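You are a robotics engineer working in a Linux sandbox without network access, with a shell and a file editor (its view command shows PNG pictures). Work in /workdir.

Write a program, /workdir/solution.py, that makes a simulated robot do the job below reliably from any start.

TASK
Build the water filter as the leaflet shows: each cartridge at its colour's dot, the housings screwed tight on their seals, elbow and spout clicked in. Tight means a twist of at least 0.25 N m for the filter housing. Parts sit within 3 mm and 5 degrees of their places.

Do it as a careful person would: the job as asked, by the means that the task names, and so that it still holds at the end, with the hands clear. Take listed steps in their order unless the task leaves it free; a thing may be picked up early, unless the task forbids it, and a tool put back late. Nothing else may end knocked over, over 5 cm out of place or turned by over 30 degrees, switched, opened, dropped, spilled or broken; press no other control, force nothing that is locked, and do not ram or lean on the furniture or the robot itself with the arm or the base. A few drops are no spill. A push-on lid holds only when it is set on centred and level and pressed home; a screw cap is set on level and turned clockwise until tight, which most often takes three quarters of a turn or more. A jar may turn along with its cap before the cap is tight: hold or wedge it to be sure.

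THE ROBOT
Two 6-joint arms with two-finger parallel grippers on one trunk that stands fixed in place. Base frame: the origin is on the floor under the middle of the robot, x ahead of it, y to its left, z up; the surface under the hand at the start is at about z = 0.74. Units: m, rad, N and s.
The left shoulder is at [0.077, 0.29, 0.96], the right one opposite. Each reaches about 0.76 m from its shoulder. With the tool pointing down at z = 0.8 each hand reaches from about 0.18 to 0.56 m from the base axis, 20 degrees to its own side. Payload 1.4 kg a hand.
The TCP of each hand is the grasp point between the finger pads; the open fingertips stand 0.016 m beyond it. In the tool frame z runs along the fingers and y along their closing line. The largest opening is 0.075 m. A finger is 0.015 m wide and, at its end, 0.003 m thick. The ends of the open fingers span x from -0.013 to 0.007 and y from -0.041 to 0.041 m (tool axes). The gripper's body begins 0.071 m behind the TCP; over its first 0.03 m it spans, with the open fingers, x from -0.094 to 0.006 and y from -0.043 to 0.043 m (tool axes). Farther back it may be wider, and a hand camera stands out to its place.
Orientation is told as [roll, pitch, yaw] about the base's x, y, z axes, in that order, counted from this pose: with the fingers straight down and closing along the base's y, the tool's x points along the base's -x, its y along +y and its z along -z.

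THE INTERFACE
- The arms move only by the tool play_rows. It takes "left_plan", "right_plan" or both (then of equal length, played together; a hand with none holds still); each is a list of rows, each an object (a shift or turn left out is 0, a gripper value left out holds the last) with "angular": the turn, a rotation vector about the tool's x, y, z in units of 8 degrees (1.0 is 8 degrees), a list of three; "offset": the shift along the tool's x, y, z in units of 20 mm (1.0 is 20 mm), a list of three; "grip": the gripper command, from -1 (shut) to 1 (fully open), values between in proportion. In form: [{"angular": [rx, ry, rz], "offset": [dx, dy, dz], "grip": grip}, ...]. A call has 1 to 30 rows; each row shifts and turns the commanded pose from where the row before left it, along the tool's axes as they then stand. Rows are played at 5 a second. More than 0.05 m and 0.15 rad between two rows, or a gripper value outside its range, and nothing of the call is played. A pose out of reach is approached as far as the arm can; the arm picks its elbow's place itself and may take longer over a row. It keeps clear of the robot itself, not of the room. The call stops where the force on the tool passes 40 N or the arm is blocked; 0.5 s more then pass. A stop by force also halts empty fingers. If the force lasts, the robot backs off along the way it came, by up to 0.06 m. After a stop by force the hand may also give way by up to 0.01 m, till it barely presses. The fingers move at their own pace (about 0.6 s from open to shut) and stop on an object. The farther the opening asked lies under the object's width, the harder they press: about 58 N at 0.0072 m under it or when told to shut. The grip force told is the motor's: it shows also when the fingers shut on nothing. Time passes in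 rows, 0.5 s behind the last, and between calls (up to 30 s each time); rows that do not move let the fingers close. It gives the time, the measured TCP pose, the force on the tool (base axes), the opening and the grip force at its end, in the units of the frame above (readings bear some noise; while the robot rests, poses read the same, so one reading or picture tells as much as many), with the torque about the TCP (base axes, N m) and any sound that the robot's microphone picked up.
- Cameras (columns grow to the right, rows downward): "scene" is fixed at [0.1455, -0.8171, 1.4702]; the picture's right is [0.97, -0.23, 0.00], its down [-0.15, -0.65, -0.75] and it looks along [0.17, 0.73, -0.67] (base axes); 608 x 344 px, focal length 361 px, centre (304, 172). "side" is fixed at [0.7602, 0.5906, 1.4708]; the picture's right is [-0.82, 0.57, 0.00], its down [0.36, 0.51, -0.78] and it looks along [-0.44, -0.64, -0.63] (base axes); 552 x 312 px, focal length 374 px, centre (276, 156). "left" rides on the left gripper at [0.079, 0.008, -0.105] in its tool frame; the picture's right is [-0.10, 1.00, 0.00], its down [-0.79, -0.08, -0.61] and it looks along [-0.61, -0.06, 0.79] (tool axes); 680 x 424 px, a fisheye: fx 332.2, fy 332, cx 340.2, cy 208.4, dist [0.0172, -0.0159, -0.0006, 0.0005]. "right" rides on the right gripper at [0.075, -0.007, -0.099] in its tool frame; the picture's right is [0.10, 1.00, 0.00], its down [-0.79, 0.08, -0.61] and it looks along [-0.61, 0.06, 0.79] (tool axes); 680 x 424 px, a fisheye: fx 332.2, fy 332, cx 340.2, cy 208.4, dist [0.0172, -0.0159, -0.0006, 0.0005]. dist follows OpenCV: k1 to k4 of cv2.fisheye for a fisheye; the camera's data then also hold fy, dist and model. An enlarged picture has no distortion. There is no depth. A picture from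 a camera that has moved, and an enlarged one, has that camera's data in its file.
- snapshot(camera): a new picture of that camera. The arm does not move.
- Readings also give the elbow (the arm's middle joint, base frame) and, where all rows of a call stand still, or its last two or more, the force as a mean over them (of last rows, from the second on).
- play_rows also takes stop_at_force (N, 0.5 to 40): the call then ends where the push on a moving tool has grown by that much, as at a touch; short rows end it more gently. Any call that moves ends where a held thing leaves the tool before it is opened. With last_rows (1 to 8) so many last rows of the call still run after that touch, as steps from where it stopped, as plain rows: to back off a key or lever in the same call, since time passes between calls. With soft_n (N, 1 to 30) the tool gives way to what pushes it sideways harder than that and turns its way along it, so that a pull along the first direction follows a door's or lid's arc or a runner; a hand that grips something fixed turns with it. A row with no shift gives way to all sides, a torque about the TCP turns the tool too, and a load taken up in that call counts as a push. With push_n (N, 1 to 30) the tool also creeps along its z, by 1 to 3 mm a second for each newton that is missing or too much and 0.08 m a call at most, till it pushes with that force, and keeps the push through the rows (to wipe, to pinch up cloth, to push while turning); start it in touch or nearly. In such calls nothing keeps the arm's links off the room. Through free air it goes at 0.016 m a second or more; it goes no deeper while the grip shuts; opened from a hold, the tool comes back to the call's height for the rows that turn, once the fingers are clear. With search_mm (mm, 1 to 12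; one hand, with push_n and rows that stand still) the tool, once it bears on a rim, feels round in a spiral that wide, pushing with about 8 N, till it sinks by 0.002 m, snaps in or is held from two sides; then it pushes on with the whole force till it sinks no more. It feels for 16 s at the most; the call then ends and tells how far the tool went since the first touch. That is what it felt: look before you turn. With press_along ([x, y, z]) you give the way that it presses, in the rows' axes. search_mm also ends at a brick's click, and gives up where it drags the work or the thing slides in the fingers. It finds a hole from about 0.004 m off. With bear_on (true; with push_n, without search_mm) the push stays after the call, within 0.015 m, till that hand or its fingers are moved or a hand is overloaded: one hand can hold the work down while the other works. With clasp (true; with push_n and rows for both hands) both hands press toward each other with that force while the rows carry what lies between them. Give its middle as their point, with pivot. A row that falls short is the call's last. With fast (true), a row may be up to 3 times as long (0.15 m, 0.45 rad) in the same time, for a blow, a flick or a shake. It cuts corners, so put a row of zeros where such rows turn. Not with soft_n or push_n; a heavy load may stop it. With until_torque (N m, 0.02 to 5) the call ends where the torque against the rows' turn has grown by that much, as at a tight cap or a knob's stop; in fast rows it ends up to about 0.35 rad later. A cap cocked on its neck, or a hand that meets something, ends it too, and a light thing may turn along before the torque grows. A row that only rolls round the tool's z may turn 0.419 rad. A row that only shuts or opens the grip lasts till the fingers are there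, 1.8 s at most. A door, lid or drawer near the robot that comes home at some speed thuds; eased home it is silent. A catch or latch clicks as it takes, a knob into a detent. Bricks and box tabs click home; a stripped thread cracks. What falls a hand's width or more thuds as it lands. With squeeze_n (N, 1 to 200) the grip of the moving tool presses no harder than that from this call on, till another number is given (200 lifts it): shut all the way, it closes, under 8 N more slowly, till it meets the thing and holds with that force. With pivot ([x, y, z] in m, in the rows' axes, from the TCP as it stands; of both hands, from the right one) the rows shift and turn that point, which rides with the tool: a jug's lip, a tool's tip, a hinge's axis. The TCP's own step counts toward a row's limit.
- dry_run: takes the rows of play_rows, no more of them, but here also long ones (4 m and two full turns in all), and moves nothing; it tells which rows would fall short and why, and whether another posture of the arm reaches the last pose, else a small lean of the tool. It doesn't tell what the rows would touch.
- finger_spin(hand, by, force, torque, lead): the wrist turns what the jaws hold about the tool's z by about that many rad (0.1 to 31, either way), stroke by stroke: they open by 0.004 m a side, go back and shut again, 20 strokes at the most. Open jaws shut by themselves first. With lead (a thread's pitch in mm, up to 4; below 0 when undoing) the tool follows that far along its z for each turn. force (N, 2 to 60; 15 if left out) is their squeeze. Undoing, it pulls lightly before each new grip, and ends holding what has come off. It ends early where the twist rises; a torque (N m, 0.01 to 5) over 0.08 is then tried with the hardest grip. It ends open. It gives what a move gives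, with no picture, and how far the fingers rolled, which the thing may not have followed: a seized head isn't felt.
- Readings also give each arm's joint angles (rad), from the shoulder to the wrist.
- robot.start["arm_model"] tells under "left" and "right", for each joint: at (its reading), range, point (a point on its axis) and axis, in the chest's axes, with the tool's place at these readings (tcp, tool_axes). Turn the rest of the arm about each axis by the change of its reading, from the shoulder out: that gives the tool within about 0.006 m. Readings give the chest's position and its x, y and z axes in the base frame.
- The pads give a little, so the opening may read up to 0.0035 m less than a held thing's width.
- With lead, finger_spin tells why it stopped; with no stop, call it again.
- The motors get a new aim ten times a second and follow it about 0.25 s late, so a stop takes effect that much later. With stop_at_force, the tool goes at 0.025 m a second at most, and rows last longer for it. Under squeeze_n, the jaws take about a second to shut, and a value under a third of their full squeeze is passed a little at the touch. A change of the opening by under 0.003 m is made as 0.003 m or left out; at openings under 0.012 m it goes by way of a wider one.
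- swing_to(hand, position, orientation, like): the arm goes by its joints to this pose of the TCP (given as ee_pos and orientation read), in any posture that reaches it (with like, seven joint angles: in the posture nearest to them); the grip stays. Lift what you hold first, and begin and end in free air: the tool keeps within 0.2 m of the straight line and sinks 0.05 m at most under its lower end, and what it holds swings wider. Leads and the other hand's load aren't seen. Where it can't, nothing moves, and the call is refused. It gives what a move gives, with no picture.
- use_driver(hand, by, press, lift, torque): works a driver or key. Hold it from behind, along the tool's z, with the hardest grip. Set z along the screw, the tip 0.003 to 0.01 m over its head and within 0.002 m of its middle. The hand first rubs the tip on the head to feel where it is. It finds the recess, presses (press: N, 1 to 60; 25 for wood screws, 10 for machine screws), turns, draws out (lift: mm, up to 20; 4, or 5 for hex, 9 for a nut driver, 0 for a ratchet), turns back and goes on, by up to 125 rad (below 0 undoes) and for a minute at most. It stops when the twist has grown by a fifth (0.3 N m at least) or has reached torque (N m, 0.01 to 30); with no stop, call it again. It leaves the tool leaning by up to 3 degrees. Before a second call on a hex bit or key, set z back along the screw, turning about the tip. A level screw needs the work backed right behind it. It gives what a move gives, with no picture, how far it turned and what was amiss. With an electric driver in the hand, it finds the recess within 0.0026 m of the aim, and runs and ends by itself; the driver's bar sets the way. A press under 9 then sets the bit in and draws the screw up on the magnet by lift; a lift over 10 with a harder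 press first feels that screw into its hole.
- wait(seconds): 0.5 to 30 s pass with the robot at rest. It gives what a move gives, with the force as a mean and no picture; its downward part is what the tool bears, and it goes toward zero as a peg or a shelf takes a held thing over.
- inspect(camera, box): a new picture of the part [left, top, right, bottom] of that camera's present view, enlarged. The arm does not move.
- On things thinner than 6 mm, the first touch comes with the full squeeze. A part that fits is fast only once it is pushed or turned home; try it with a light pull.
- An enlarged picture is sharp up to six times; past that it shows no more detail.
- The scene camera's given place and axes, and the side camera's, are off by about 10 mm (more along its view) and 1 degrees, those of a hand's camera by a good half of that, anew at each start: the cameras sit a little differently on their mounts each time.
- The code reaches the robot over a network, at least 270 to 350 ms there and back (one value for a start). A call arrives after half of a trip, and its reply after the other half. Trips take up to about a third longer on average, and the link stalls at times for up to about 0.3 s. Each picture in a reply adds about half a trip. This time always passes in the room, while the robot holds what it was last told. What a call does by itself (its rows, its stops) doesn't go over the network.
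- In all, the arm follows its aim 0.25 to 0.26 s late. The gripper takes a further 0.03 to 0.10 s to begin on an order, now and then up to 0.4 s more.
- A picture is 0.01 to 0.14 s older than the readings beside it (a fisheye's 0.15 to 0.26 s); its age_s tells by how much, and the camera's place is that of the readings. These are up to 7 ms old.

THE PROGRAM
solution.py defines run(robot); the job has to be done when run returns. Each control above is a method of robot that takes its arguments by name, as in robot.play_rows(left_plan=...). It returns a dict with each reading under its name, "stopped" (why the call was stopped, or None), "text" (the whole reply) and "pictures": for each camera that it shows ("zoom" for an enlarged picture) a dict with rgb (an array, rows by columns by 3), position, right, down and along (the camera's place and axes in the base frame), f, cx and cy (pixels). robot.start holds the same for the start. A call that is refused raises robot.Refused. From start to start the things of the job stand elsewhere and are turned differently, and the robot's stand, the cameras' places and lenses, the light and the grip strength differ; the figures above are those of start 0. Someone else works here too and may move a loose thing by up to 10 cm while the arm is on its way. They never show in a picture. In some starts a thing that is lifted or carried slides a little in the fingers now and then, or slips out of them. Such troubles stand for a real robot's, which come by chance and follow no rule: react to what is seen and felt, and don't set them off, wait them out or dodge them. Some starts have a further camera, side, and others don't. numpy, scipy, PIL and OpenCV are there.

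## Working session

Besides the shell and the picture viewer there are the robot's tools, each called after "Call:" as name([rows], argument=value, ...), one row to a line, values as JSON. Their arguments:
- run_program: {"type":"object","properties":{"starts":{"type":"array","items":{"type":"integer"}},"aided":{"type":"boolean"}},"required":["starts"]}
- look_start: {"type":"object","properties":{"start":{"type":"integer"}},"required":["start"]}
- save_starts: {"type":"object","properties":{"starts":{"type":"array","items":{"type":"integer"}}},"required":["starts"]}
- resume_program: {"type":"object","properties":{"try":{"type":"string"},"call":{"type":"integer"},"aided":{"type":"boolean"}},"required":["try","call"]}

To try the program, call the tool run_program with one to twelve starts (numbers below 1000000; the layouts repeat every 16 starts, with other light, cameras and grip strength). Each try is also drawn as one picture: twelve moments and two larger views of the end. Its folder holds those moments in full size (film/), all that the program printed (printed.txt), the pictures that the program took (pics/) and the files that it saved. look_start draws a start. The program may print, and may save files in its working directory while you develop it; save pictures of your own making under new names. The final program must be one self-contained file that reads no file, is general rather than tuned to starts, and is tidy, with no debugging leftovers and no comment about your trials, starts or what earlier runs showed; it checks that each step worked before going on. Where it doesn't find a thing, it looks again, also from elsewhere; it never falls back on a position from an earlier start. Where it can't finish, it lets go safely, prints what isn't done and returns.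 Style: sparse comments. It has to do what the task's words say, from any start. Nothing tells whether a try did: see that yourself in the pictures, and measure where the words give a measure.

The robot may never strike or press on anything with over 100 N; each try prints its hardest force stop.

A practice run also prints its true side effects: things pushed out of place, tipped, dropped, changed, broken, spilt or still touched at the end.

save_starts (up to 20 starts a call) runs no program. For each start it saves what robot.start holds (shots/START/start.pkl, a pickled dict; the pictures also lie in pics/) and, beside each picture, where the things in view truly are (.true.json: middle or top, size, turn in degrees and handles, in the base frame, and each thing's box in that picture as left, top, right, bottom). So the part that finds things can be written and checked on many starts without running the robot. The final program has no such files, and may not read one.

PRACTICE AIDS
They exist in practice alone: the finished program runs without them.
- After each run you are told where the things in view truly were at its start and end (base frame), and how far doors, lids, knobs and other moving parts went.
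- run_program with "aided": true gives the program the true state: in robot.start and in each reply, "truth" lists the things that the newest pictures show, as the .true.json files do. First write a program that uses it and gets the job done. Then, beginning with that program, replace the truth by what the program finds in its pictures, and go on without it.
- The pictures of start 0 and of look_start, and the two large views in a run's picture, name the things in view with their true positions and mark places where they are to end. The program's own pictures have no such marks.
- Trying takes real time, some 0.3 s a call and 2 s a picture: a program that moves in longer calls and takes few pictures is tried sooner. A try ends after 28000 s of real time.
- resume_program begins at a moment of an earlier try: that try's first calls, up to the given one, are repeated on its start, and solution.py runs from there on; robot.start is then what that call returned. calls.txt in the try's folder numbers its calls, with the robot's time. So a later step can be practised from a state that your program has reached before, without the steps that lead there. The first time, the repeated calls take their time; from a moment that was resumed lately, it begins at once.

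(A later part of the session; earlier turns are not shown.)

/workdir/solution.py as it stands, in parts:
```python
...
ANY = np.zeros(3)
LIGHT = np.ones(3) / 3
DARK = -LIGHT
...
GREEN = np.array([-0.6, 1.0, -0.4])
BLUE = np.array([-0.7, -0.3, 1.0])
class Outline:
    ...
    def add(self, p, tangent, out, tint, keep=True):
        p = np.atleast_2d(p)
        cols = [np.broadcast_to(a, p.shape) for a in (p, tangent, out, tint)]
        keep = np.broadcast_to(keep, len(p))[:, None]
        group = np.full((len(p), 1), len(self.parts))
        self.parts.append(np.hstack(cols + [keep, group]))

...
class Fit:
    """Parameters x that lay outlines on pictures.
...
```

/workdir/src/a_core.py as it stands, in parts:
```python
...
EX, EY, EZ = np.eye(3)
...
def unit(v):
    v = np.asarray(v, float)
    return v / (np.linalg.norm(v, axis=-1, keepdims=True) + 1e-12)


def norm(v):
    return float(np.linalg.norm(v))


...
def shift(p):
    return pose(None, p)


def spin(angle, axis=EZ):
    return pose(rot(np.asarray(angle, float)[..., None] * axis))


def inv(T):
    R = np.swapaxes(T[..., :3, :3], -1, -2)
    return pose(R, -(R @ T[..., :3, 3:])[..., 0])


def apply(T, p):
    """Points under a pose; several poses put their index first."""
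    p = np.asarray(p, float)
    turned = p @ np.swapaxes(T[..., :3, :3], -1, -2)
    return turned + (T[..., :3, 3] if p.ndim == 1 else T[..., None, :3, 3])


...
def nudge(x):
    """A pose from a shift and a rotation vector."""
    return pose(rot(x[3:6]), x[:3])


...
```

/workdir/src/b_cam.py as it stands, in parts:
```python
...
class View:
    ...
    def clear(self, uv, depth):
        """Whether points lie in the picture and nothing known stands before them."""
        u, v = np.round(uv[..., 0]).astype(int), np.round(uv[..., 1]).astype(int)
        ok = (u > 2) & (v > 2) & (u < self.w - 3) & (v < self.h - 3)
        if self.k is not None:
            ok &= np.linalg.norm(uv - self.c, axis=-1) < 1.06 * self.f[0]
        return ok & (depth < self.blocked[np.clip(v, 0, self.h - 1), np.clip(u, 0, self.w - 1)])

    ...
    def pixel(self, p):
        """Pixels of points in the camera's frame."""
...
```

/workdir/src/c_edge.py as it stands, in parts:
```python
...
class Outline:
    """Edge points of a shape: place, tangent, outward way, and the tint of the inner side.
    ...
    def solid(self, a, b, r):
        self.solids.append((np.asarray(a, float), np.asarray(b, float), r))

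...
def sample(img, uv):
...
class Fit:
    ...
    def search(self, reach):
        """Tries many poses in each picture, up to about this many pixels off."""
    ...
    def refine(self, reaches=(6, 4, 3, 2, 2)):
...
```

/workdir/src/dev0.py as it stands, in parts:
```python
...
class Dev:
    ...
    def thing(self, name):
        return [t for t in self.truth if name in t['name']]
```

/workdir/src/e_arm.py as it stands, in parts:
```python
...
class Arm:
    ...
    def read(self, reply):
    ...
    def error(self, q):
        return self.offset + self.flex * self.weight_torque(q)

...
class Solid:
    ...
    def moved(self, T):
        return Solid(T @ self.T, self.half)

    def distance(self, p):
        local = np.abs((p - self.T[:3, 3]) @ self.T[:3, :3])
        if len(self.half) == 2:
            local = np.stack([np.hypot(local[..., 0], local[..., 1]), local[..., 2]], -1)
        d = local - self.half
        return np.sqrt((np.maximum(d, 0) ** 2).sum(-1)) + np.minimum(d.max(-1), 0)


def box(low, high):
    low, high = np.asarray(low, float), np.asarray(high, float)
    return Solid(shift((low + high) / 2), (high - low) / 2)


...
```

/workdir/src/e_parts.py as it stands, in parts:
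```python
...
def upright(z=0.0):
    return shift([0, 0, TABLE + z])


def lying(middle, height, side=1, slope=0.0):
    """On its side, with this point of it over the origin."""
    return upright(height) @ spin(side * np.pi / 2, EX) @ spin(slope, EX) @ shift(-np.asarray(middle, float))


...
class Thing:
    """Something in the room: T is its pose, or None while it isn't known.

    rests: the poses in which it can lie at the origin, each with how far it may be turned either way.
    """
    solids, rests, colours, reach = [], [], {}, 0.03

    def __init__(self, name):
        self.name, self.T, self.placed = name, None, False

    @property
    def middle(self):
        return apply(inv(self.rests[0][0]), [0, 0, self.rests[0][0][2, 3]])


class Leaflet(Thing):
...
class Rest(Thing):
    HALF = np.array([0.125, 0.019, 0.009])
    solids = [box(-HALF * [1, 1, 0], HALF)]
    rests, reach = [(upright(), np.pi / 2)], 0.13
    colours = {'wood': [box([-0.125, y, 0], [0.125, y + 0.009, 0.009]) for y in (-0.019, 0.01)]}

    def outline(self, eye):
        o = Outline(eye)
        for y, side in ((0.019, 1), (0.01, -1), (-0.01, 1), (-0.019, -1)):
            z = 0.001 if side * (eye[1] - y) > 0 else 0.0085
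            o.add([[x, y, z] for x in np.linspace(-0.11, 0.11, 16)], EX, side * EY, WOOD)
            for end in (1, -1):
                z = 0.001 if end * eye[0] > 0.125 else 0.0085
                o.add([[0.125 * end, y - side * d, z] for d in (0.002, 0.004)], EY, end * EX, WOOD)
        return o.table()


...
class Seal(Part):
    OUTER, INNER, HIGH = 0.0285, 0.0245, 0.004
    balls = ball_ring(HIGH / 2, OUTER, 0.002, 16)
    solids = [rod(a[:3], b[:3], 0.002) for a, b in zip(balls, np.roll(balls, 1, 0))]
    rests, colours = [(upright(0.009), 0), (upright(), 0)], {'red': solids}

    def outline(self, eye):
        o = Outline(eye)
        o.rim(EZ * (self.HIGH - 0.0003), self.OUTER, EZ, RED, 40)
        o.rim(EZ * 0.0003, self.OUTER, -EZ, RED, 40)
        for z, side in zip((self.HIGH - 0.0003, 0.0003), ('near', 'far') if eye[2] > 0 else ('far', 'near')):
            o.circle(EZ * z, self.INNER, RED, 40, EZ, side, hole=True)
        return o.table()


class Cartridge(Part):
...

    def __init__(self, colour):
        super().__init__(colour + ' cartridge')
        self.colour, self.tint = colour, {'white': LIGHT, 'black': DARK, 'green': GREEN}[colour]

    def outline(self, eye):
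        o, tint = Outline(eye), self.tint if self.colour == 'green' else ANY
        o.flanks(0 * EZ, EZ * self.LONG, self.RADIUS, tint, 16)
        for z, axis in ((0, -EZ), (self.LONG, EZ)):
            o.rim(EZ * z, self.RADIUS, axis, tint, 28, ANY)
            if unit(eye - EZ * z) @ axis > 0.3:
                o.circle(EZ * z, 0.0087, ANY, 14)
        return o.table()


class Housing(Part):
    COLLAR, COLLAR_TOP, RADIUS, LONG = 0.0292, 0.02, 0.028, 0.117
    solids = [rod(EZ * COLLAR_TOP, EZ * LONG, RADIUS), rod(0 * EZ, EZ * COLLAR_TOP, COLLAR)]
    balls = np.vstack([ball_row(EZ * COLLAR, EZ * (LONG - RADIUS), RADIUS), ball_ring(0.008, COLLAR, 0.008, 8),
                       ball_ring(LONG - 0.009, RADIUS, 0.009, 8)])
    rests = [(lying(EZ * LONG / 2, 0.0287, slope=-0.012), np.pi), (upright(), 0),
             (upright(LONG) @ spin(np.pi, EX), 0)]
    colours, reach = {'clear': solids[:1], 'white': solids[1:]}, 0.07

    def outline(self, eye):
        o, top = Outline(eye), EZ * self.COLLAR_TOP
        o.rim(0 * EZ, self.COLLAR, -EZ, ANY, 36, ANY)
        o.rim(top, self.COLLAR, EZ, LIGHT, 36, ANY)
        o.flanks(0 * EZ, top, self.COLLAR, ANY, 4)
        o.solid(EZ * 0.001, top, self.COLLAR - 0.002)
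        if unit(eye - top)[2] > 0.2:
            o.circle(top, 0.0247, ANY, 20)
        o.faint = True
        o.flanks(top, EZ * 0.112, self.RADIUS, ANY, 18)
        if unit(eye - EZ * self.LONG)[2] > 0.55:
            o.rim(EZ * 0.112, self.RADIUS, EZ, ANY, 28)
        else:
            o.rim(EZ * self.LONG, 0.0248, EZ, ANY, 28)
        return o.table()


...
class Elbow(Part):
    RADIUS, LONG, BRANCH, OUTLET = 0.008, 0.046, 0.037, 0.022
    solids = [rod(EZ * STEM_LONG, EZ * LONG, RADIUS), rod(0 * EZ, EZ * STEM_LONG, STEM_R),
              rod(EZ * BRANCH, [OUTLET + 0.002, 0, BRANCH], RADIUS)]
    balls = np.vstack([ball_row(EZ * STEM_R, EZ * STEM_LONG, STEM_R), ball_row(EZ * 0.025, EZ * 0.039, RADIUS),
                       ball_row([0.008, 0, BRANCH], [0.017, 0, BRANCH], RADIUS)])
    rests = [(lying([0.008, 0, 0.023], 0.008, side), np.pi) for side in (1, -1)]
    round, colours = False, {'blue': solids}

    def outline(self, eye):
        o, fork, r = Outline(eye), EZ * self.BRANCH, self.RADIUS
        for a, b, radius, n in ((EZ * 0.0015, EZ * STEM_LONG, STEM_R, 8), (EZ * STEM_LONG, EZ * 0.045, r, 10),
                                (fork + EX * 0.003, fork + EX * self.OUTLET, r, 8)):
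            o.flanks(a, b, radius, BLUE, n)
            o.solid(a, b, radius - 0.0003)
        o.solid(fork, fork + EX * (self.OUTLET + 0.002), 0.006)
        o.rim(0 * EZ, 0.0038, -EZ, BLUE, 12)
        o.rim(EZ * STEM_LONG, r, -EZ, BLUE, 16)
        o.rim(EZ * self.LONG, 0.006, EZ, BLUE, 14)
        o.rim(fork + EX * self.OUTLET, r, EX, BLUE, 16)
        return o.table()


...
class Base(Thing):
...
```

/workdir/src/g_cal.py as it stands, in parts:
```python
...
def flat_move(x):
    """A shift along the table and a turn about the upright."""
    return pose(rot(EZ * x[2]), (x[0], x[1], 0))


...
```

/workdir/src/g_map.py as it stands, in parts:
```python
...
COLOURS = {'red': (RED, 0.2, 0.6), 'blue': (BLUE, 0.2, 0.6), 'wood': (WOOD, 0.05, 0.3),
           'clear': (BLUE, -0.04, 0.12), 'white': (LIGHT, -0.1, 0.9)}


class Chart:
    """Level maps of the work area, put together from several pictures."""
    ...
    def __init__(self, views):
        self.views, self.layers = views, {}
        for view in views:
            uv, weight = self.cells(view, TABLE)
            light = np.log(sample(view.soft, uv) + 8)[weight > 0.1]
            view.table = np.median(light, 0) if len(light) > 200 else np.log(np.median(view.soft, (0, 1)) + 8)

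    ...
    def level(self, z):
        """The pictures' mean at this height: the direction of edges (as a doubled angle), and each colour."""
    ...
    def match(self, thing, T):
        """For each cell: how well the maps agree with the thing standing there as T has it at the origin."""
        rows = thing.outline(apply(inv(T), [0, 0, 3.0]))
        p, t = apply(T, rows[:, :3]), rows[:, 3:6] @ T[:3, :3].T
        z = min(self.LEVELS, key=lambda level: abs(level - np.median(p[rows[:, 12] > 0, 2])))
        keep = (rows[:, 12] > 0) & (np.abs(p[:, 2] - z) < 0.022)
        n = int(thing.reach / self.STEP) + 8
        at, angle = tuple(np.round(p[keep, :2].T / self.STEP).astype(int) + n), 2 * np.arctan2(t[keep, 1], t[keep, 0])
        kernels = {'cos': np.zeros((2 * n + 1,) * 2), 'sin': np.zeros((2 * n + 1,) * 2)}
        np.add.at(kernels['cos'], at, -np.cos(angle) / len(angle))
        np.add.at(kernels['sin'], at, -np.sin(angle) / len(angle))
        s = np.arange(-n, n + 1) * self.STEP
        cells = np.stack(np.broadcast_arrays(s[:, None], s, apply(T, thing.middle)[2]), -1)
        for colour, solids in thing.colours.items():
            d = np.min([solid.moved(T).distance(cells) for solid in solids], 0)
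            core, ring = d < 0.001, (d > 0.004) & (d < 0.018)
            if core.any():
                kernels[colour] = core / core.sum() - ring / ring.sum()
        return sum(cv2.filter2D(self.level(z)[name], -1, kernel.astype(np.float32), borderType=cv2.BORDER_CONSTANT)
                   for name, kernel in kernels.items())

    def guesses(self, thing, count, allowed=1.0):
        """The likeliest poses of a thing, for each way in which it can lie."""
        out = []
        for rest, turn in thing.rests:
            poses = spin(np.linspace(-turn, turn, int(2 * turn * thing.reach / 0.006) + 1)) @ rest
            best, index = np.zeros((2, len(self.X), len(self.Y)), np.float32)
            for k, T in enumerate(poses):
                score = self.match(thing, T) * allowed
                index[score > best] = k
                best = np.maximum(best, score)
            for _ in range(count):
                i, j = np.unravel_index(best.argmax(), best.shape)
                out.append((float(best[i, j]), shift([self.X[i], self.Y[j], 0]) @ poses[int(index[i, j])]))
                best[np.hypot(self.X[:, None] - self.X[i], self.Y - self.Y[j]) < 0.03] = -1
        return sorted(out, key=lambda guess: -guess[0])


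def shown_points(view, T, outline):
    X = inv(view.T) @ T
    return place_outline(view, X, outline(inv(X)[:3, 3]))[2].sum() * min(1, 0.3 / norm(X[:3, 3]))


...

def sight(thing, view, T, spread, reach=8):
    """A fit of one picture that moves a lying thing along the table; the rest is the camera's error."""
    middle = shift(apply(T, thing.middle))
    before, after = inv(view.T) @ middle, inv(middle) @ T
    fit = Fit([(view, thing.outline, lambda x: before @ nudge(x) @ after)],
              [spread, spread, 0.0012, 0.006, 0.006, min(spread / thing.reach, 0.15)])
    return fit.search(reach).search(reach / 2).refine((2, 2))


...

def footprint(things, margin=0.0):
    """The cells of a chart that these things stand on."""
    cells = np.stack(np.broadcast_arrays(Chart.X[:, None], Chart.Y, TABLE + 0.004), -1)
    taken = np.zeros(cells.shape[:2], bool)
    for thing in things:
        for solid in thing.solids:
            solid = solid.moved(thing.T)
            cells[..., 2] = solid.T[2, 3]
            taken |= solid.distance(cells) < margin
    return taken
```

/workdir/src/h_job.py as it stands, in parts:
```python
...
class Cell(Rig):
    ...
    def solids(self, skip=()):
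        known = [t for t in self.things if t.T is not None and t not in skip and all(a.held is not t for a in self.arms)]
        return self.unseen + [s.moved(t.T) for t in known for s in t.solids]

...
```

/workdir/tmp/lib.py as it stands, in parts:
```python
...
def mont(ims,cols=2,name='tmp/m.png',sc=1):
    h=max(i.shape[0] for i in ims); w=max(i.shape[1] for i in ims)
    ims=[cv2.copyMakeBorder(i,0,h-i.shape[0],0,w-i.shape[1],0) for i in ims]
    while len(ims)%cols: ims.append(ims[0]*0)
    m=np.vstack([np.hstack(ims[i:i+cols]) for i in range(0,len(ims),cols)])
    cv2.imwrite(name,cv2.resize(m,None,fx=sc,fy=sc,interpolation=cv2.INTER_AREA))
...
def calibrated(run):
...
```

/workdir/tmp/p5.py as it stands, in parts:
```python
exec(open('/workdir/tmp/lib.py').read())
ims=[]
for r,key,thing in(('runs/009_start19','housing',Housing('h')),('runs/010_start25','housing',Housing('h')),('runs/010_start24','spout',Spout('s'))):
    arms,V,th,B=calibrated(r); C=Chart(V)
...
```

View /workdir/tmp/m.png

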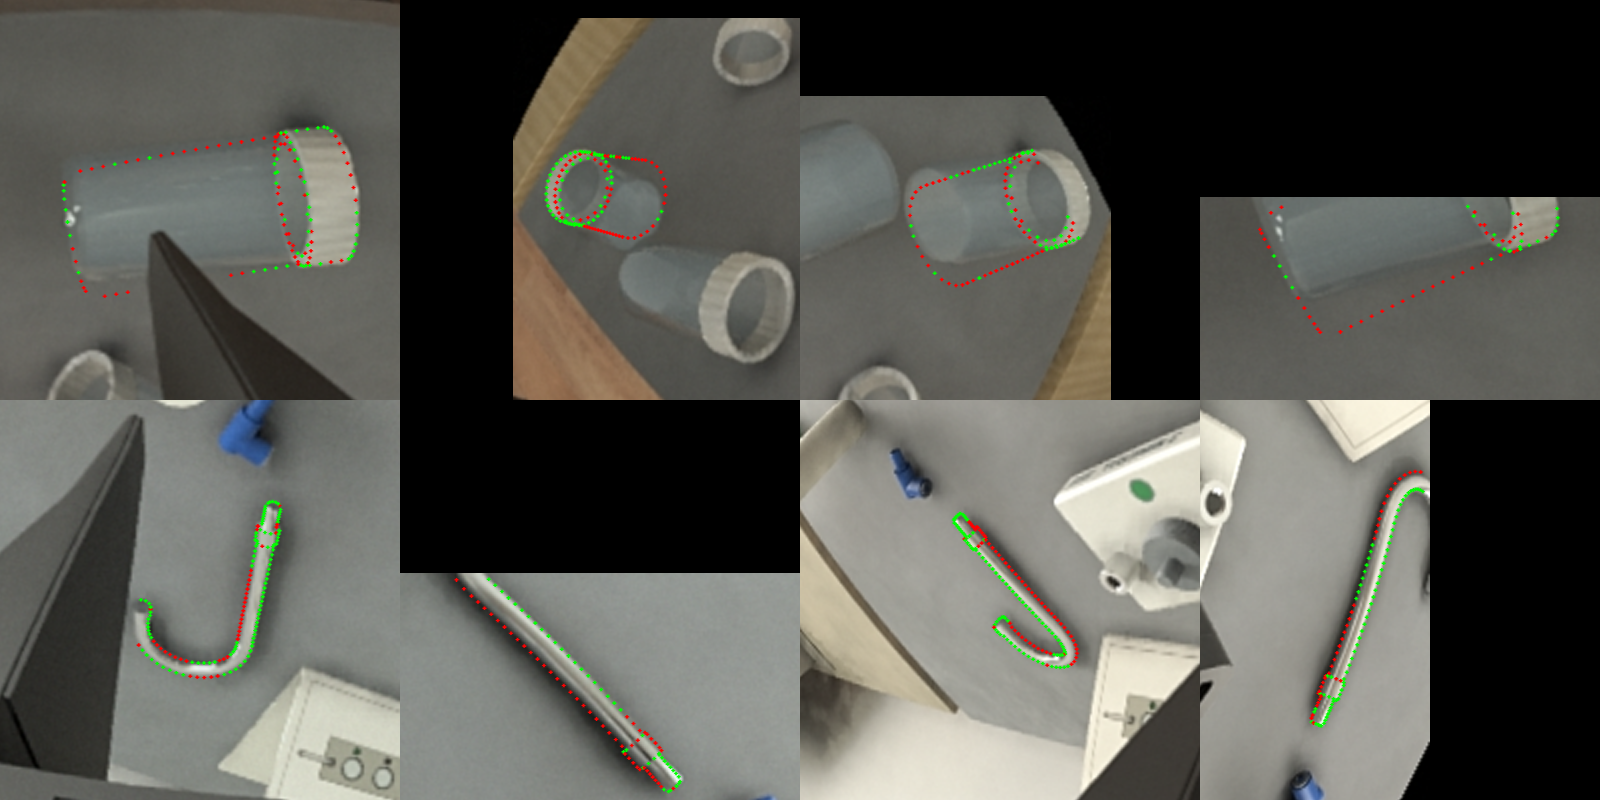

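```bash
cd /workdir && cat > tmp/p4.py <<'E'
exec(open('/workdir/tmp/lib.py').read())
ims=[]
for r in('runs/010_start25','runs/009_start19'):
    arms,V,th,B=calibrated(r); C=Chart(V); L=C.level(C.LEVELS[2])
    for m in(np.hypot(L['cos'],L['sin'])*2,L['white'],L['clear']):
        ims.append((np.clip(m,0,1)[::-1,::-1,None].repeat(3,2)*255).astype(np.uint8))
mont(ims,3,sc=1.4)
E
python tmp/p4.py
```

```text
(no output)
```

View /workdir/tmp/m.png

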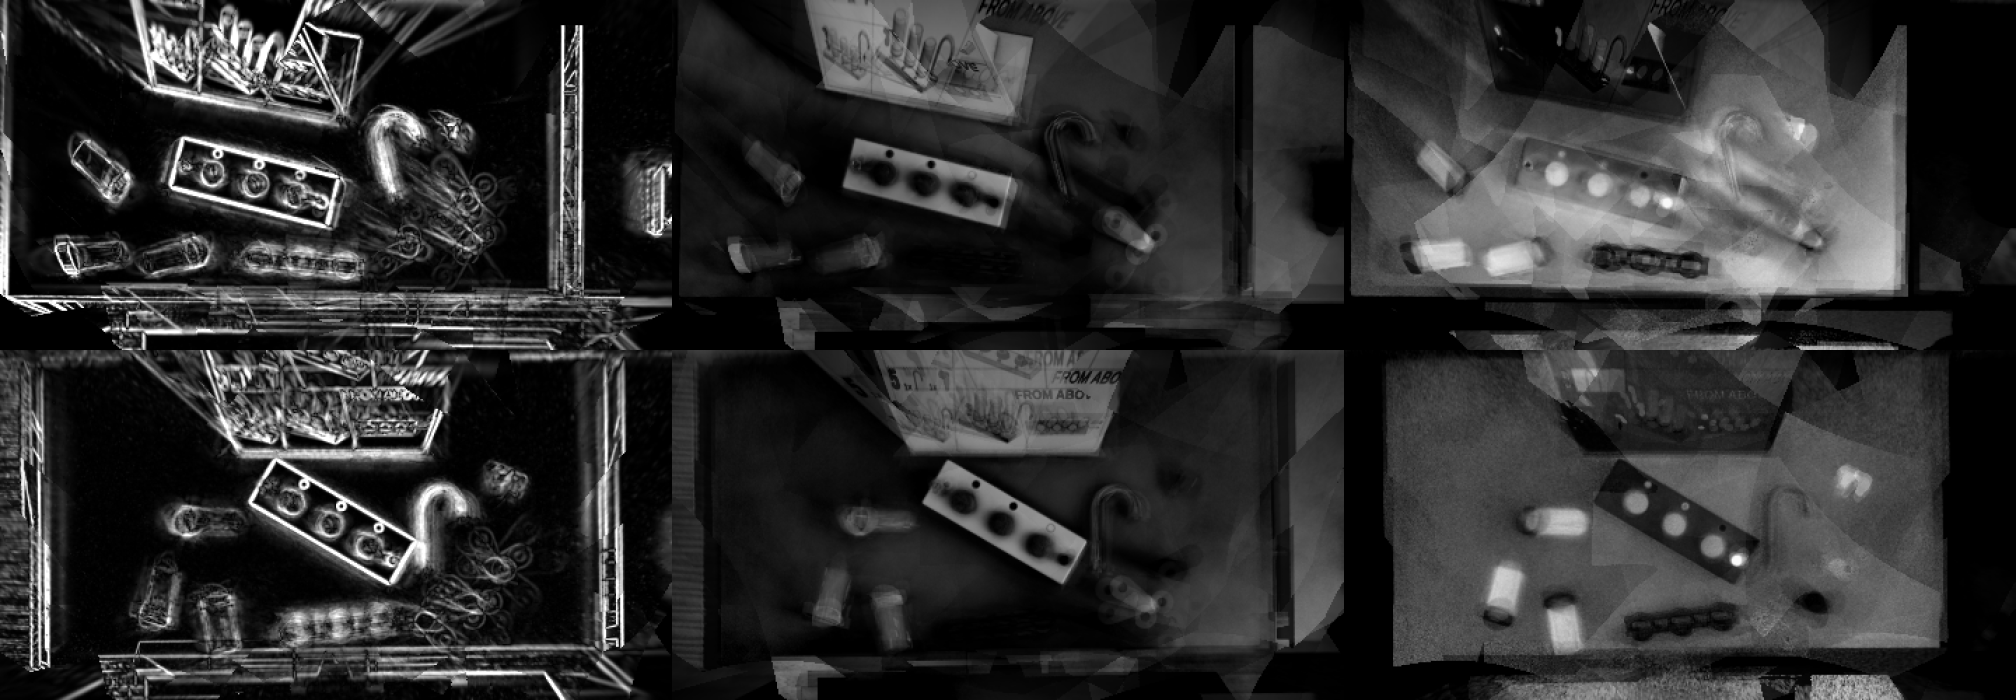

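```bash
cd /workdir && python - <<'E'
s=open('/workdir/src/g_map.py').read()
a=s.index("        return sum(cv2.filter2D"); b=s.index("    def guesses(")
s=s[:a]+'''        fits = [cv2.filter2D(self.level(z)[name], -1, kernel.astype(np.float32), borderType=cv2.BORDER_CONSTANT)
                for name, kernel in kernels.items()]
        fits = np.maximum([fits[0] + fits[1], *fits[2:]], 0) + 0.02
        return np.prod(fits, 0) ** (1 / len(fits))

'''+s[b:]
a=s.index("def sight(thing"); b=s.index("def footprint")
s=s[:a]+'''def sight(thing, view, T, spread):
    """A fit of one picture that moves a lying thing along the table; the rest is the camera's error."""
    middle = shift(apply(T, thing.middle))
    before, after = inv(view.T) @ middle, inv(middle) @ T
    fit = Fit([(view, thing.outline, lambda x: before @ nudge(x) @ after)],
              [spread, spread, 0.0012, 0.006, 0.006, min(spread / thing.reach, 0.15)])
    reach = np.clip(2.5 * spread * 332 / norm(before[:3, 3]), 4, 16)
    return fit.search(reach).search(reach / 2).refine((2, 2))


def locate(thing, views, T, spread=0.005, most=4):
    """How well the pictures show a thing that lies about at T, and where they have it."""
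    shown = np.array([shown_points(view, T, thing.outline) for view in views])
    best = [views[k] for k in np.argsort(-shown)[:most] if shown[k] > max(0.4 * shown.max(), 8)]
    if not best:
        return 0.0, T
    for _ in range(3):
        fits = [sight(thing, view, T, spread) for view in best]
        x, share = np.array([fit.x for fit in fits]), np.array([fit.share for fit in fits])
        agree = np.ones(len(fits))
        for _ in range(3):
            weight = share ** 4 * agree + 1e-9
            mean = weight @ x / weight.sum()
            agree = 1 / (1 + (np.linalg.norm((x - mean) * [1, 1, 0, 0, 0, thing.reach], axis=1) / 0.006) ** 4)
        middle = shift(apply(T, thing.middle))
        T = middle @ flat_move(mean[[0, 1, 5]]) @ inv(middle) @ T
        if norm(mean * [1, 1, 0, 0, 0, thing.reach]) < 0.6 * spread:
            break
    return float(np.mean(share * agree)), T


def colour_at(views, points):
    """The middling colour of these points against the table's."""
    seen = [np.zeros((1, 3))]
    for view in views:
        p = apply(inv(view.T), points)
        uv, depth = view.pixel(p), np.linalg.norm(p, axis=1)
        ok = view.clear(uv, depth) & (depth < 0.5)
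        if ok.any():
            seen.append(np.log(sample(view.soft, uv[ok]) + 8) - view.table)
    return np.median(np.vstack(seen), 0)


def colour_names(colours):
    """Which of three colours is the green, the white and the black one."""
    green = int(np.argmax([c @ GREEN for c in colours]))
    white = max((k for k in range(3) if k != green), key=lambda k: colours[k].sum())
    return ['green' if k == green else 'white' if k == white else 'black' for k in range(3)]


'''+s[b:]
open('/workdir/src/g_map.py','w').write(s)
E
(OMP_NUM_THREADS=1 python tmp/d1.py 0 8 > tmp/o1 & OMP_NUM_THREADS=1 python tmp/d1.py 8 16 > tmp/o2; wait); cat tmp/o1 tmp/o2
```

```text
16 leaf [49 73 6](39 50) seal [57 96 4][55 98 3][53 97 2](12 21) rest [32 50 4](25 34) cart [50 92 4][49 91 4][45 91 3](30 29) elbo [40 89 3](17 36) hous [21 79 1][23 71 2][22 71 0](18 18) spou [44 56 3](27 48) 20.5
17 leaf [45 60 2](37 62) seal [64 98 1][63 99 1][62 95 1](13 17) rest [33 42 14](25 32) cart [50 91 1][43 88 0][42 89 1](21 47) elbo [45 92 2](12 22) hous [26 65 2][24 56 3][17 20 175](17 20) spou [49 42 1](26 33) 19.0
18 leaf [49 85 4](41 64) seal [61 100 1][57 99 1][52 75 0](10 17) rest [32 37 1](25 33) cart [55 95 1][49 86 1][51 81 2](23 50) elbo [41 90 2](10 20) hous [23 72 1][19 72 2][16 43 23](15 19) spou [46 50 0](25 41) 19.9
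19 leaf [56 80 4](45 72) seal [64 98 1][61 99 0][53 88 1](11 17) rest [31 54 1](25 38) cart [50 84 2][39 85 1][39 88 1](29 37) elbo [35 55 1] hous [23 73 0][19 73 1][20 30 628](20 30) spou [46 55 2](26 39) 20.2
20 leaf [58 75 1](44 63) seal [61 100 1][60 99 0][52 100 1](12 8) rest [31 50 0](25 35) cart [57 88 2][55 80 3][48 88 2](27 34) elbo [37 76 4] hous [24 74 1][24 71 1][22 68 1](22 23) spou [43 66 4](27 41) 19.2
21 leaf [47 67 4](37 59) seal [61 100 2][61 98 3][62 96 2](13 18) rest [35 43 10](28 38) cart [49 87 4][43 92 3][43 92 2](28 53) elbo [38 81 1](19 28) hous [25 80 4][19 80 3][21 36 342](21 36) spou [42 62 3](25 39) 20.1
22 leaf [63 83 0] seal [61 100 0][59 100 1][50 97 2](11 8) rest [28 50 16](24 43) cart [41 91 2][45 82 2][39 90 3](27 50) elbo [36 71 4] hous [23 69 1][19 69 0][17 69 0](19 31) spou [41 63 2](27 49) 19.3
23 leaf [55 85 0](44 58) seal [70 99 2][68 100 1][65 100 2](15 15) rest [33 62 1](26 41) cart [52 94 3][57 86 2][42 88 2](25 50) elbo [38 80 1](8 12) hous [24 77 3][21 76 2][19 74 3](21 21) spou [42 64 1](25 31) 17.5
24 leaf [60 71 2](48 59) seal [66 100 1][66 96 1][61 94 1](12 16) rest [35 61 2](28 39) cart [56 93 3][47 89 2][50 82 2](30 64) elbo [37 71 3] hous [19 78 2][19 77 1][19 68 2](23 20) spou [40 43 3](26 36) 20.7
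25 leaf [52 77 4](41 23) seal [64 98 0][63 99 1][61 100 1](11 18) rest [32 56 1](25 39) cart [49 94 3][48 88 3][43 92 1](28 53) elbo [37 77 4](12 15) hous [21 64 2][16 76 1][16 24 297](16 24) spou [41 55 4](24 43) 19.1
26 leaf [60 71 1](48 61) seal [70 99 2][67 100 2][61 96 2](11 15) rest [34 56 2](27 37) cart [52 91 3][54 84 3][42 80 2](23 47) elbo [41 91 4] hous [25 75 3][20 75 4][18 75 4](19 19) spou [47 54 2](27 36) 20.9
27 leaf [52 88 3](40 61) seal [66 100 1][64 99 2][60 99 2](12 17) rest [34 61 2](27 42) cart [49 90 3][42 92 4][41 91 1](24 41) elbo [40 92 2] hous [21 69 3][20 67 3][16 74 2](15 27) spou [45 60 4](24 39) 19.7
28 leaf [53 78 3] seal [66 99 1][66 100 1][64 99 2](14 19) rest [33 59 2](26 38) cart [51 86 1][46 93 1][42 77 1](30 28) elbo [32 80 4](12 16) hous [25 65 1][19 77 1][20 68 2](26 16) spou [41 50 2](30 37) 20.2
29 leaf [49 83 2](43 49) seal [64 100 1][63 100 2][63 100 0](11 18) rest [34 56 1](26 36) cart [52 80 0][44 91 4][44 85 2](25 40) elbo [38 80 5] hous [26 66 3][22 67 3][19 62 3](21 17) spou [48 44 5](26 35) 20.1
30 leaf [56 88 3](43 64) seal [62 97 2][58 98 3][55 92 4](11 14) rest [33 56 3](26 45) cart [50 89 3][44 93 3][43 91 3](23 56) elbo [41 90 4](18 31) hous [25 72 5][24 67 4][23 65 4](18 22) spou [44 65 1](27 39) 18.5
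31 leaf [52 72 5](41 73) seal [66 100 1][66 100 1][65 100 1](13 8) rest [35 55 2](28 35) cart [53 88 1][47 91 0][49 84 1](26 48) elbo [42 82 3] hous [22 65 2][20 62 1][17 57 3](17 20) spou [44 55 2](27 32) 18.8
```

```bash
cd /workdir && cat > tmp/d2.py <<'E'
exec(open('/workdir/tmp/lib.py').read())
runs=sorted(glob.glob('runs/009_start*'))+sorted(glob.glob('runs/010_start*'))
for r in runs[int(sys.argv[1]):int(sys.argv[2])]:
    arms,V,th,B=calibrated(r); C=Chart(V); b=Base('b'); b.T=B; l=Leaflet('l'); t=[t for t in th if t['name']=='leaflet'][0]; l.T=shift([*t['p'][:2],.74])@spin(t['a']+np.pi/2)@shift([-.0965,0,0])
    ok=~footprint([b,l],.01)&(Chart.X[:,None]>.17)&(abs(Chart.Y)<.64); line=r[-2:]
    for cols in({'clear':Housing.solids[:1],'white':Housing.solids[1:]},{'clear':Housing.solids[:1]}):
        h=Housing('h'); h.colours=cols; G=C.guesses(h,12,ok); line+=' | '
        for t in th:
            if 'housing' in t['name']:
                g=[(k,s,T) for k,(s,T) in enumerate(G) if norm((apply(T,h.middle)-t['p'])[:2])<.03][:1]
                line+=' '.join(f"#{k} {s:.2f} {locate(h,V,T)[0]:.2f}/{locate(h,V,T@shift(EZ*.097)@spin(np.pi,EY)@shift(-EZ*.02))[0]:.2f}, " for k,s,T in g) or '---, '
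    print(line,flush=True)
E
(OMP_NUM_THREADS=1 python tmp/d2.py 0 8 > tmp/o1 & OMP_NUM_THREADS=1 python tmp/d2.py 8 16 > tmp/o2; wait); cat tmp/o1 tmp/o2
```

```text
16 | #2 0.21 0.79/0.47, #1 0.22 0.71/0.40, #0 0.23 0.71/0.39,  | #3 0.21 0.79/0.47, #2 0.22 0.71/0.40, #0 0.24 0.71/0.39, 
17 | #4 0.17 0.13/0.17, #0 0.26 0.65/0.28, #1 0.24 0.56/0.31,  | #1 0.23 0.32/0.34, #0 0.25 0.65/0.28, #2 0.23 0.56/0.31, 
18 | #4 0.16 0.43/0.33, #1 0.21 0.23/0.73, #0 0.23 0.72/0.35,  | #6 0.17 0.43/0.33, #1 0.21 0.23/0.73, #0 0.21 0.72/0.35, 
19 | #0 0.23 0.73/0.43, #2 0.19 0.73/0.32, ---,  | #0 0.26 0.73/0.43, #2 0.20 0.73/0.32, #9 0.16 0.31/0.66, 
20 | #1 0.24 0.71/0.43, #0 0.24 0.74/0.45, #2 0.22 0.68/0.43,  | #0 0.26 0.71/0.43, #4 0.22 0.40/0.46, #2 0.24 0.36/0.49, 
21 | #7 0.17 0.79/0.41, #0 0.25 0.80/0.40, #5 0.19 0.80/0.42,  | #3 0.22 0.79/0.41, #1 0.27 0.79/0.44, #10 0.20 0.80/0.41, 
22 | #5 0.17 0.69/0.34, #0 0.23 0.69/0.35, #3 0.19 0.69/0.40,  | #4 0.18 0.36/0.39, #0 0.24 0.69/0.35, #6 0.17 0.55/0.21, 
23 | #1 0.21 0.76/0.43, #0 0.24 0.77/0.38, #5 0.19 0.74/0.42,  | #3 0.22 0.76/0.44, #0 0.26 0.77/0.38, #4 0.21 0.40/0.34, 
24 | #3 0.19 0.77/0.35, #1 0.19 0.78/0.32, #2 0.19 0.68/0.38,  | #1 0.23 0.77/0.35, #6 0.19 0.35/0.44, #4 0.21 0.68/0.38, 
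25 | #10 0.15 0.72/0.37, #0 0.21 0.64/0.17, #5 0.16 0.76/0.34,  | #9 0.16 0.72/0.37, #2 0.19 0.27/0.66, #4 0.18 0.77/0.33, 
26 | #0 0.25 0.75/0.37, #1 0.20 0.75/0.28, #3 0.18 0.75/0.36,  | #0 0.26 0.75/0.37, #3 0.20 0.67/0.32, #4 0.19 0.75/0.36, 
27 | #0 0.21 0.69/0.43, #1 0.20 0.67/0.28, #3 0.16 0.74/0.31,  | #0 0.22 0.69/0.43, #1 0.19 0.66/0.28, #3 0.17 0.74/0.31, 
28 | #5 0.19 0.77/0.42, #2 0.20 0.68/0.38, #1 0.25 0.65/0.29,  | #3 0.21 0.33/0.39, #4 0.20 0.68/0.38, #2 0.22 0.67/0.29, 
29 | #1 0.22 0.67/0.30, #3 0.19 0.62/0.33, #0 0.26 0.66/0.24,  | #1 0.25 0.67/0.30, #3 0.19 0.61/0.33, #0 0.25 0.66/0.24, 
30 | #2 0.23 0.65/0.37, #0 0.25 0.72/0.40, #1 0.24 0.67/0.40,  | #1 0.25 0.65/0.37, #0 0.26 0.72/0.40, #2 0.22 0.67/0.40, 
31 | #1 0.20 0.62/0.28, #6 0.17 0.57/0.29, #0 0.22 0.65/0.24,  | #0 0.22 0.62/0.28, #3 0.18 0.57/0.29, #1 0.21 0.65/0.24, 
```

```bash
cd /workdir && python - <<'E'
s=open('/workdir/src/g_map.py').read()
a=s.index("        kernels = {'cos'"); b=s.index("    def guesses(")
s=s[:a]+'''        fit = lambda name, kernel: cv2.filter2D(self.level(z)[name], -1, kernel.astype(np.float32),
                                                borderType=cv2.BORDER_CONSTANT)
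        cos, sin = np.zeros((2, 2 * n + 1, 2 * n + 1))
        np.add.at(cos, at, -np.cos(angle) / len(angle))
        np.add.at(sin, at, -np.sin(angle) / len(angle))
        score = fit('cos', cos) + fit('sin', sin)
        if not thing.colour:
            return score
        s = np.arange(-n, n + 1) * self.STEP
        cells = np.stack(np.broadcast_arrays(s[:, None], s, apply(T, thing.middle)[2]), -1)
        d = np.min([solid.moved(T).distance(cells) for solid in thing.coloured], 0)
        core, ring, side = d < 0.001, (d > 0.004) & (d < 0.018), cells[..., :2] @ unit(T[:2, 0])
        around = np.maximum(*[fit(thing.colour, half / half.sum()) for half in (ring & (side > 0), ring & (side < 0))])
        return np.sqrt(np.maximum(fit(thing.colour, core / core.sum()) - around, 0) * np.maximum(score + 0.25, 0))

'''+s[b:]
s=s.replace(""",
           'clear': (BLUE, -0.04, 0.12), 'white': (LIGHT, -0.1, 0.9)}""",""",
           'clear': (BLUE, -0.04, 0.12)}""")
open('/workdir/src/g_map.py','w').write(s)
s=open('/workdir/src/e_parts.py').read()
s=s.replace("solids, rests, colours, reach = [], [], {}, 0.03","solids, rests, colour, reach = [], [], None, 0.03")
s=s.replace("    colours = {'wood': [box([-0.125, y, 0], [0.125, y + 0.009, 0.009]) for y in (-0.019, 0.01)]}","    colour, coloured = 'wood', [box([-0.125, y, 0], [0.125, y + 0.009, 0.009]) for y in (-0.019, 0.01)]")
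s=s.replace("rests, colours = [(upright(0.009), 0), (upright(), 0)], {'red': solids}","rests, colour, coloured = [(upright(0.009), 0), (upright(), 0)], 'red', solids")
s=s.replace("colours, reach = {'clear': solids[:1], 'white': solids[1:]}, 0.07","colour, coloured, reach = 'clear', solids[:1], 0.07")
s=s.replace("round, colours = False, {'blue': solids}","round, colour, coloured = False, 'blue', solids")
s=s.replace('''    rests = [(lying(EZ * LONG / 2, 0.0287, slope=-0.012), np.pi), (upright(), 0),
             (upright(LONG) @ spin(np.pi, EX), 0)]''','''    rests = [(lying(EZ * LONG / 2, 0.0287, 1, 0.012), np.pi / 2), (lying(EZ * LONG / 2, 0.0287, -1, -0.012), np.pi / 2),
             (upright(), 0), (upright(LONG) @ spin(np.pi, EX), 0)]''')
s=s.replace('''    def __init__(self, colour):
        super().__init__(colour + ' cartridge')
        self.colour, self.tint = colour, {'white': LIGHT, 'black': DARK, 'green': GREEN}[colour]

''','''    shade = None

''').replace("o, tint = Outline(eye), self.tint if self.colour == 'green' else ANY","o, tint = Outline(eye), GREEN if self.shade == 'green' else ANY")
open('/workdir/src/e_parts.py','w').write(s)
s=open('/workdir/tmp/d2.py').read()
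a=s.index("    for cols"); b=s.index("    print(line")
s=s[:a]+'''    h=Housing('h'); G=C.guesses(h,6,ok)
    for t in th:
        if 'housing' in t['name']:
            g=[(k,s,T) for k,(s,T) in enumerate(G) if norm((apply(T,h.middle)-t['p'])[:2])<.03][:3]
            line+=' | '+(' '.join(f"#{k} {s:.2f} {locate(h,V,T)[0]:.2f}" for k,s,T in g) or '---, ')
    line+=' FP %.2f'%max(s for s,T in G if all(norm((apply(T,h.middle)-t['p'])[:2])>.06 for t in th if 'housing' in t['name']))
'''+s[b:]
open('/workdir/tmp/d2.py','w').write(s)
E
python - <<'E'
exec(open('/workdir/tmp/lib.py').read())
for P in(Housing,Spout):
  for T,_ in P.rests[:2]: print(apply(T,[[0,0,0],[0,0,.117]]))
E
(OMP_NUM_THREADS=1 python tmp/d2.py 0 8 > tmp/o1 & OMP_NUM_THREADS=1 python tmp/d2.py 8 16 > tmp/o2; wait); cat tmp/o1 tmp/o2
```

```text
[[ 0.      0.0585  0.7694]
 [ 0.     -0.0585  0.768 ]]
[[ 0.     -0.0585  0.7694]
 [ 0.      0.0585  0.768 ]]
[[-0.042   0.095   0.7479]
 [-0.042  -0.022   0.7468]]
[[-0.042  -0.095   0.7479]
 [-0.042   0.022   0.7468]]
16 | #2 0.30 0.39 #3 0.30 0.79 #10 0.25 0.14 | #0 0.32 0.77 #1 0.31 0.37 #11 0.23 0.22 | #4 0.30 0.27 #5 0.30 0.71 #13 0.23 0.14 FP 0.29
17 | #1 0.38 0.32 #2 0.36 0.62 #7 0.28 0.17 | #0 0.38 0.67 #4 0.36 0.29 #9 0.28 0.10 | #3 0.36 0.57 #5 0.34 0.19 #17 0.20 0.09 FP 0.27
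18 | #4 0.30 0.46 #8 0.27 0.13 #10 0.23 0.35 | #6 0.29 0.32 #22 0.15 0.17 | #0 0.35 0.72 #1 0.34 0.72 #2 0.32 0.28 FP 0.27
19 | #0 0.38 0.73 #1 0.38 0.43 #3 0.33 0.21 | #2 0.33 0.75 #4 0.33 0.26 #7 0.30 0.09 | #8 0.29 0.64 #11 0.26 0.32 #12 0.25 0.69 FP 0.22
20 | #0 0.36 0.77 #1 0.36 0.42 #17 0.26 0.14 | #2 0.32 0.79 #4 0.32 0.39 | ---,  FP 0.32
21 | #6 0.28 0.40 #7 0.28 0.41 | #0 0.36 0.80 #1 0.36 0.30 #8 0.27 0.17 | #2 0.33 0.65 #4 0.32 0.37 #16 0.25 0.17 FP 0.33
22 | #2 0.30 0.33 #3 0.30 0.71 #13 0.25 0.70 | #0 0.35 0.68 #1 0.32 0.25 #8 0.26 0.17 | #4 0.29 0.59 #5 0.29 0.26 #9 0.25 0.45 FP 0.23
23 | #3 0.35 0.74 #8 0.29 0.78 #9 0.29 0.22 | #0 0.38 0.79 #1 0.37 0.22 #6 0.34 0.21 | #4 0.35 0.41 #5 0.34 0.73 FP 0.27
24 | #0 0.33 0.38 #1 0.33 0.79 #7 0.28 0.41 | #4 0.32 0.33 #5 0.32 0.82 #11 0.26 0.80 | #2 0.32 0.71 #3 0.32 0.31 #10 0.27 0.70 FP 0.26
25 | #3 0.28 0.73 | #0 0.32 0.66 #1 0.31 0.28 #8 0.25 0.18 | #5 0.27 0.81 #7 0.26 0.36 FP 0.25
26 | #0 0.37 0.79 #1 0.35 0.34 #15 0.24 0.10 | #2 0.33 0.76 #4 0.32 0.29 #13 0.24 0.18 | #6 0.30 0.76 #16 0.23 0.15 FP 0.23
27 | #0 0.33 0.71 #3 0.33 0.38 #13 0.26 0.20 | #1 0.33 0.69 #2 0.33 0.25 #7 0.28 0.38 | #4 0.30 0.24 #5 0.30 0.73 #9 0.27 0.72 FP 0.26
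28 | #2 0.34 0.34 #3 0.33 0.80 #19 0.22 0.21 | #5 0.30 0.71 #18 0.23 0.13 | #0 0.37 0.69 #1 0.35 0.28 #12 0.28 0.69 FP 0.30
29 | #0 0.36 0.68 #2 0.34 0.31 #9 0.27 0.09 | #4 0.32 0.23 #5 0.32 0.61 #11 0.25 0.16 | #1 0.36 0.61 #3 0.34 0.24 #7 0.29 0.53 FP 0.26
30 | #2 0.37 0.66 #7 0.31 0.66 #14 0.25 0.13 | #0 0.38 0.68 #1 0.38 0.33 #12 0.26 0.68 | #4 0.33 0.69 #6 0.32 0.24 #15 0.24 0.19 FP 0.28
31 | #0 0.35 0.67 #1 0.33 0.26 #7 0.29 0.12 | #3 0.31 0.60 #5 0.31 0.27 #15 0.24 0.17 | #2 0.31 0.73 #4 0.31 0.26 #10 0.28 0.17 FP 0.29
```

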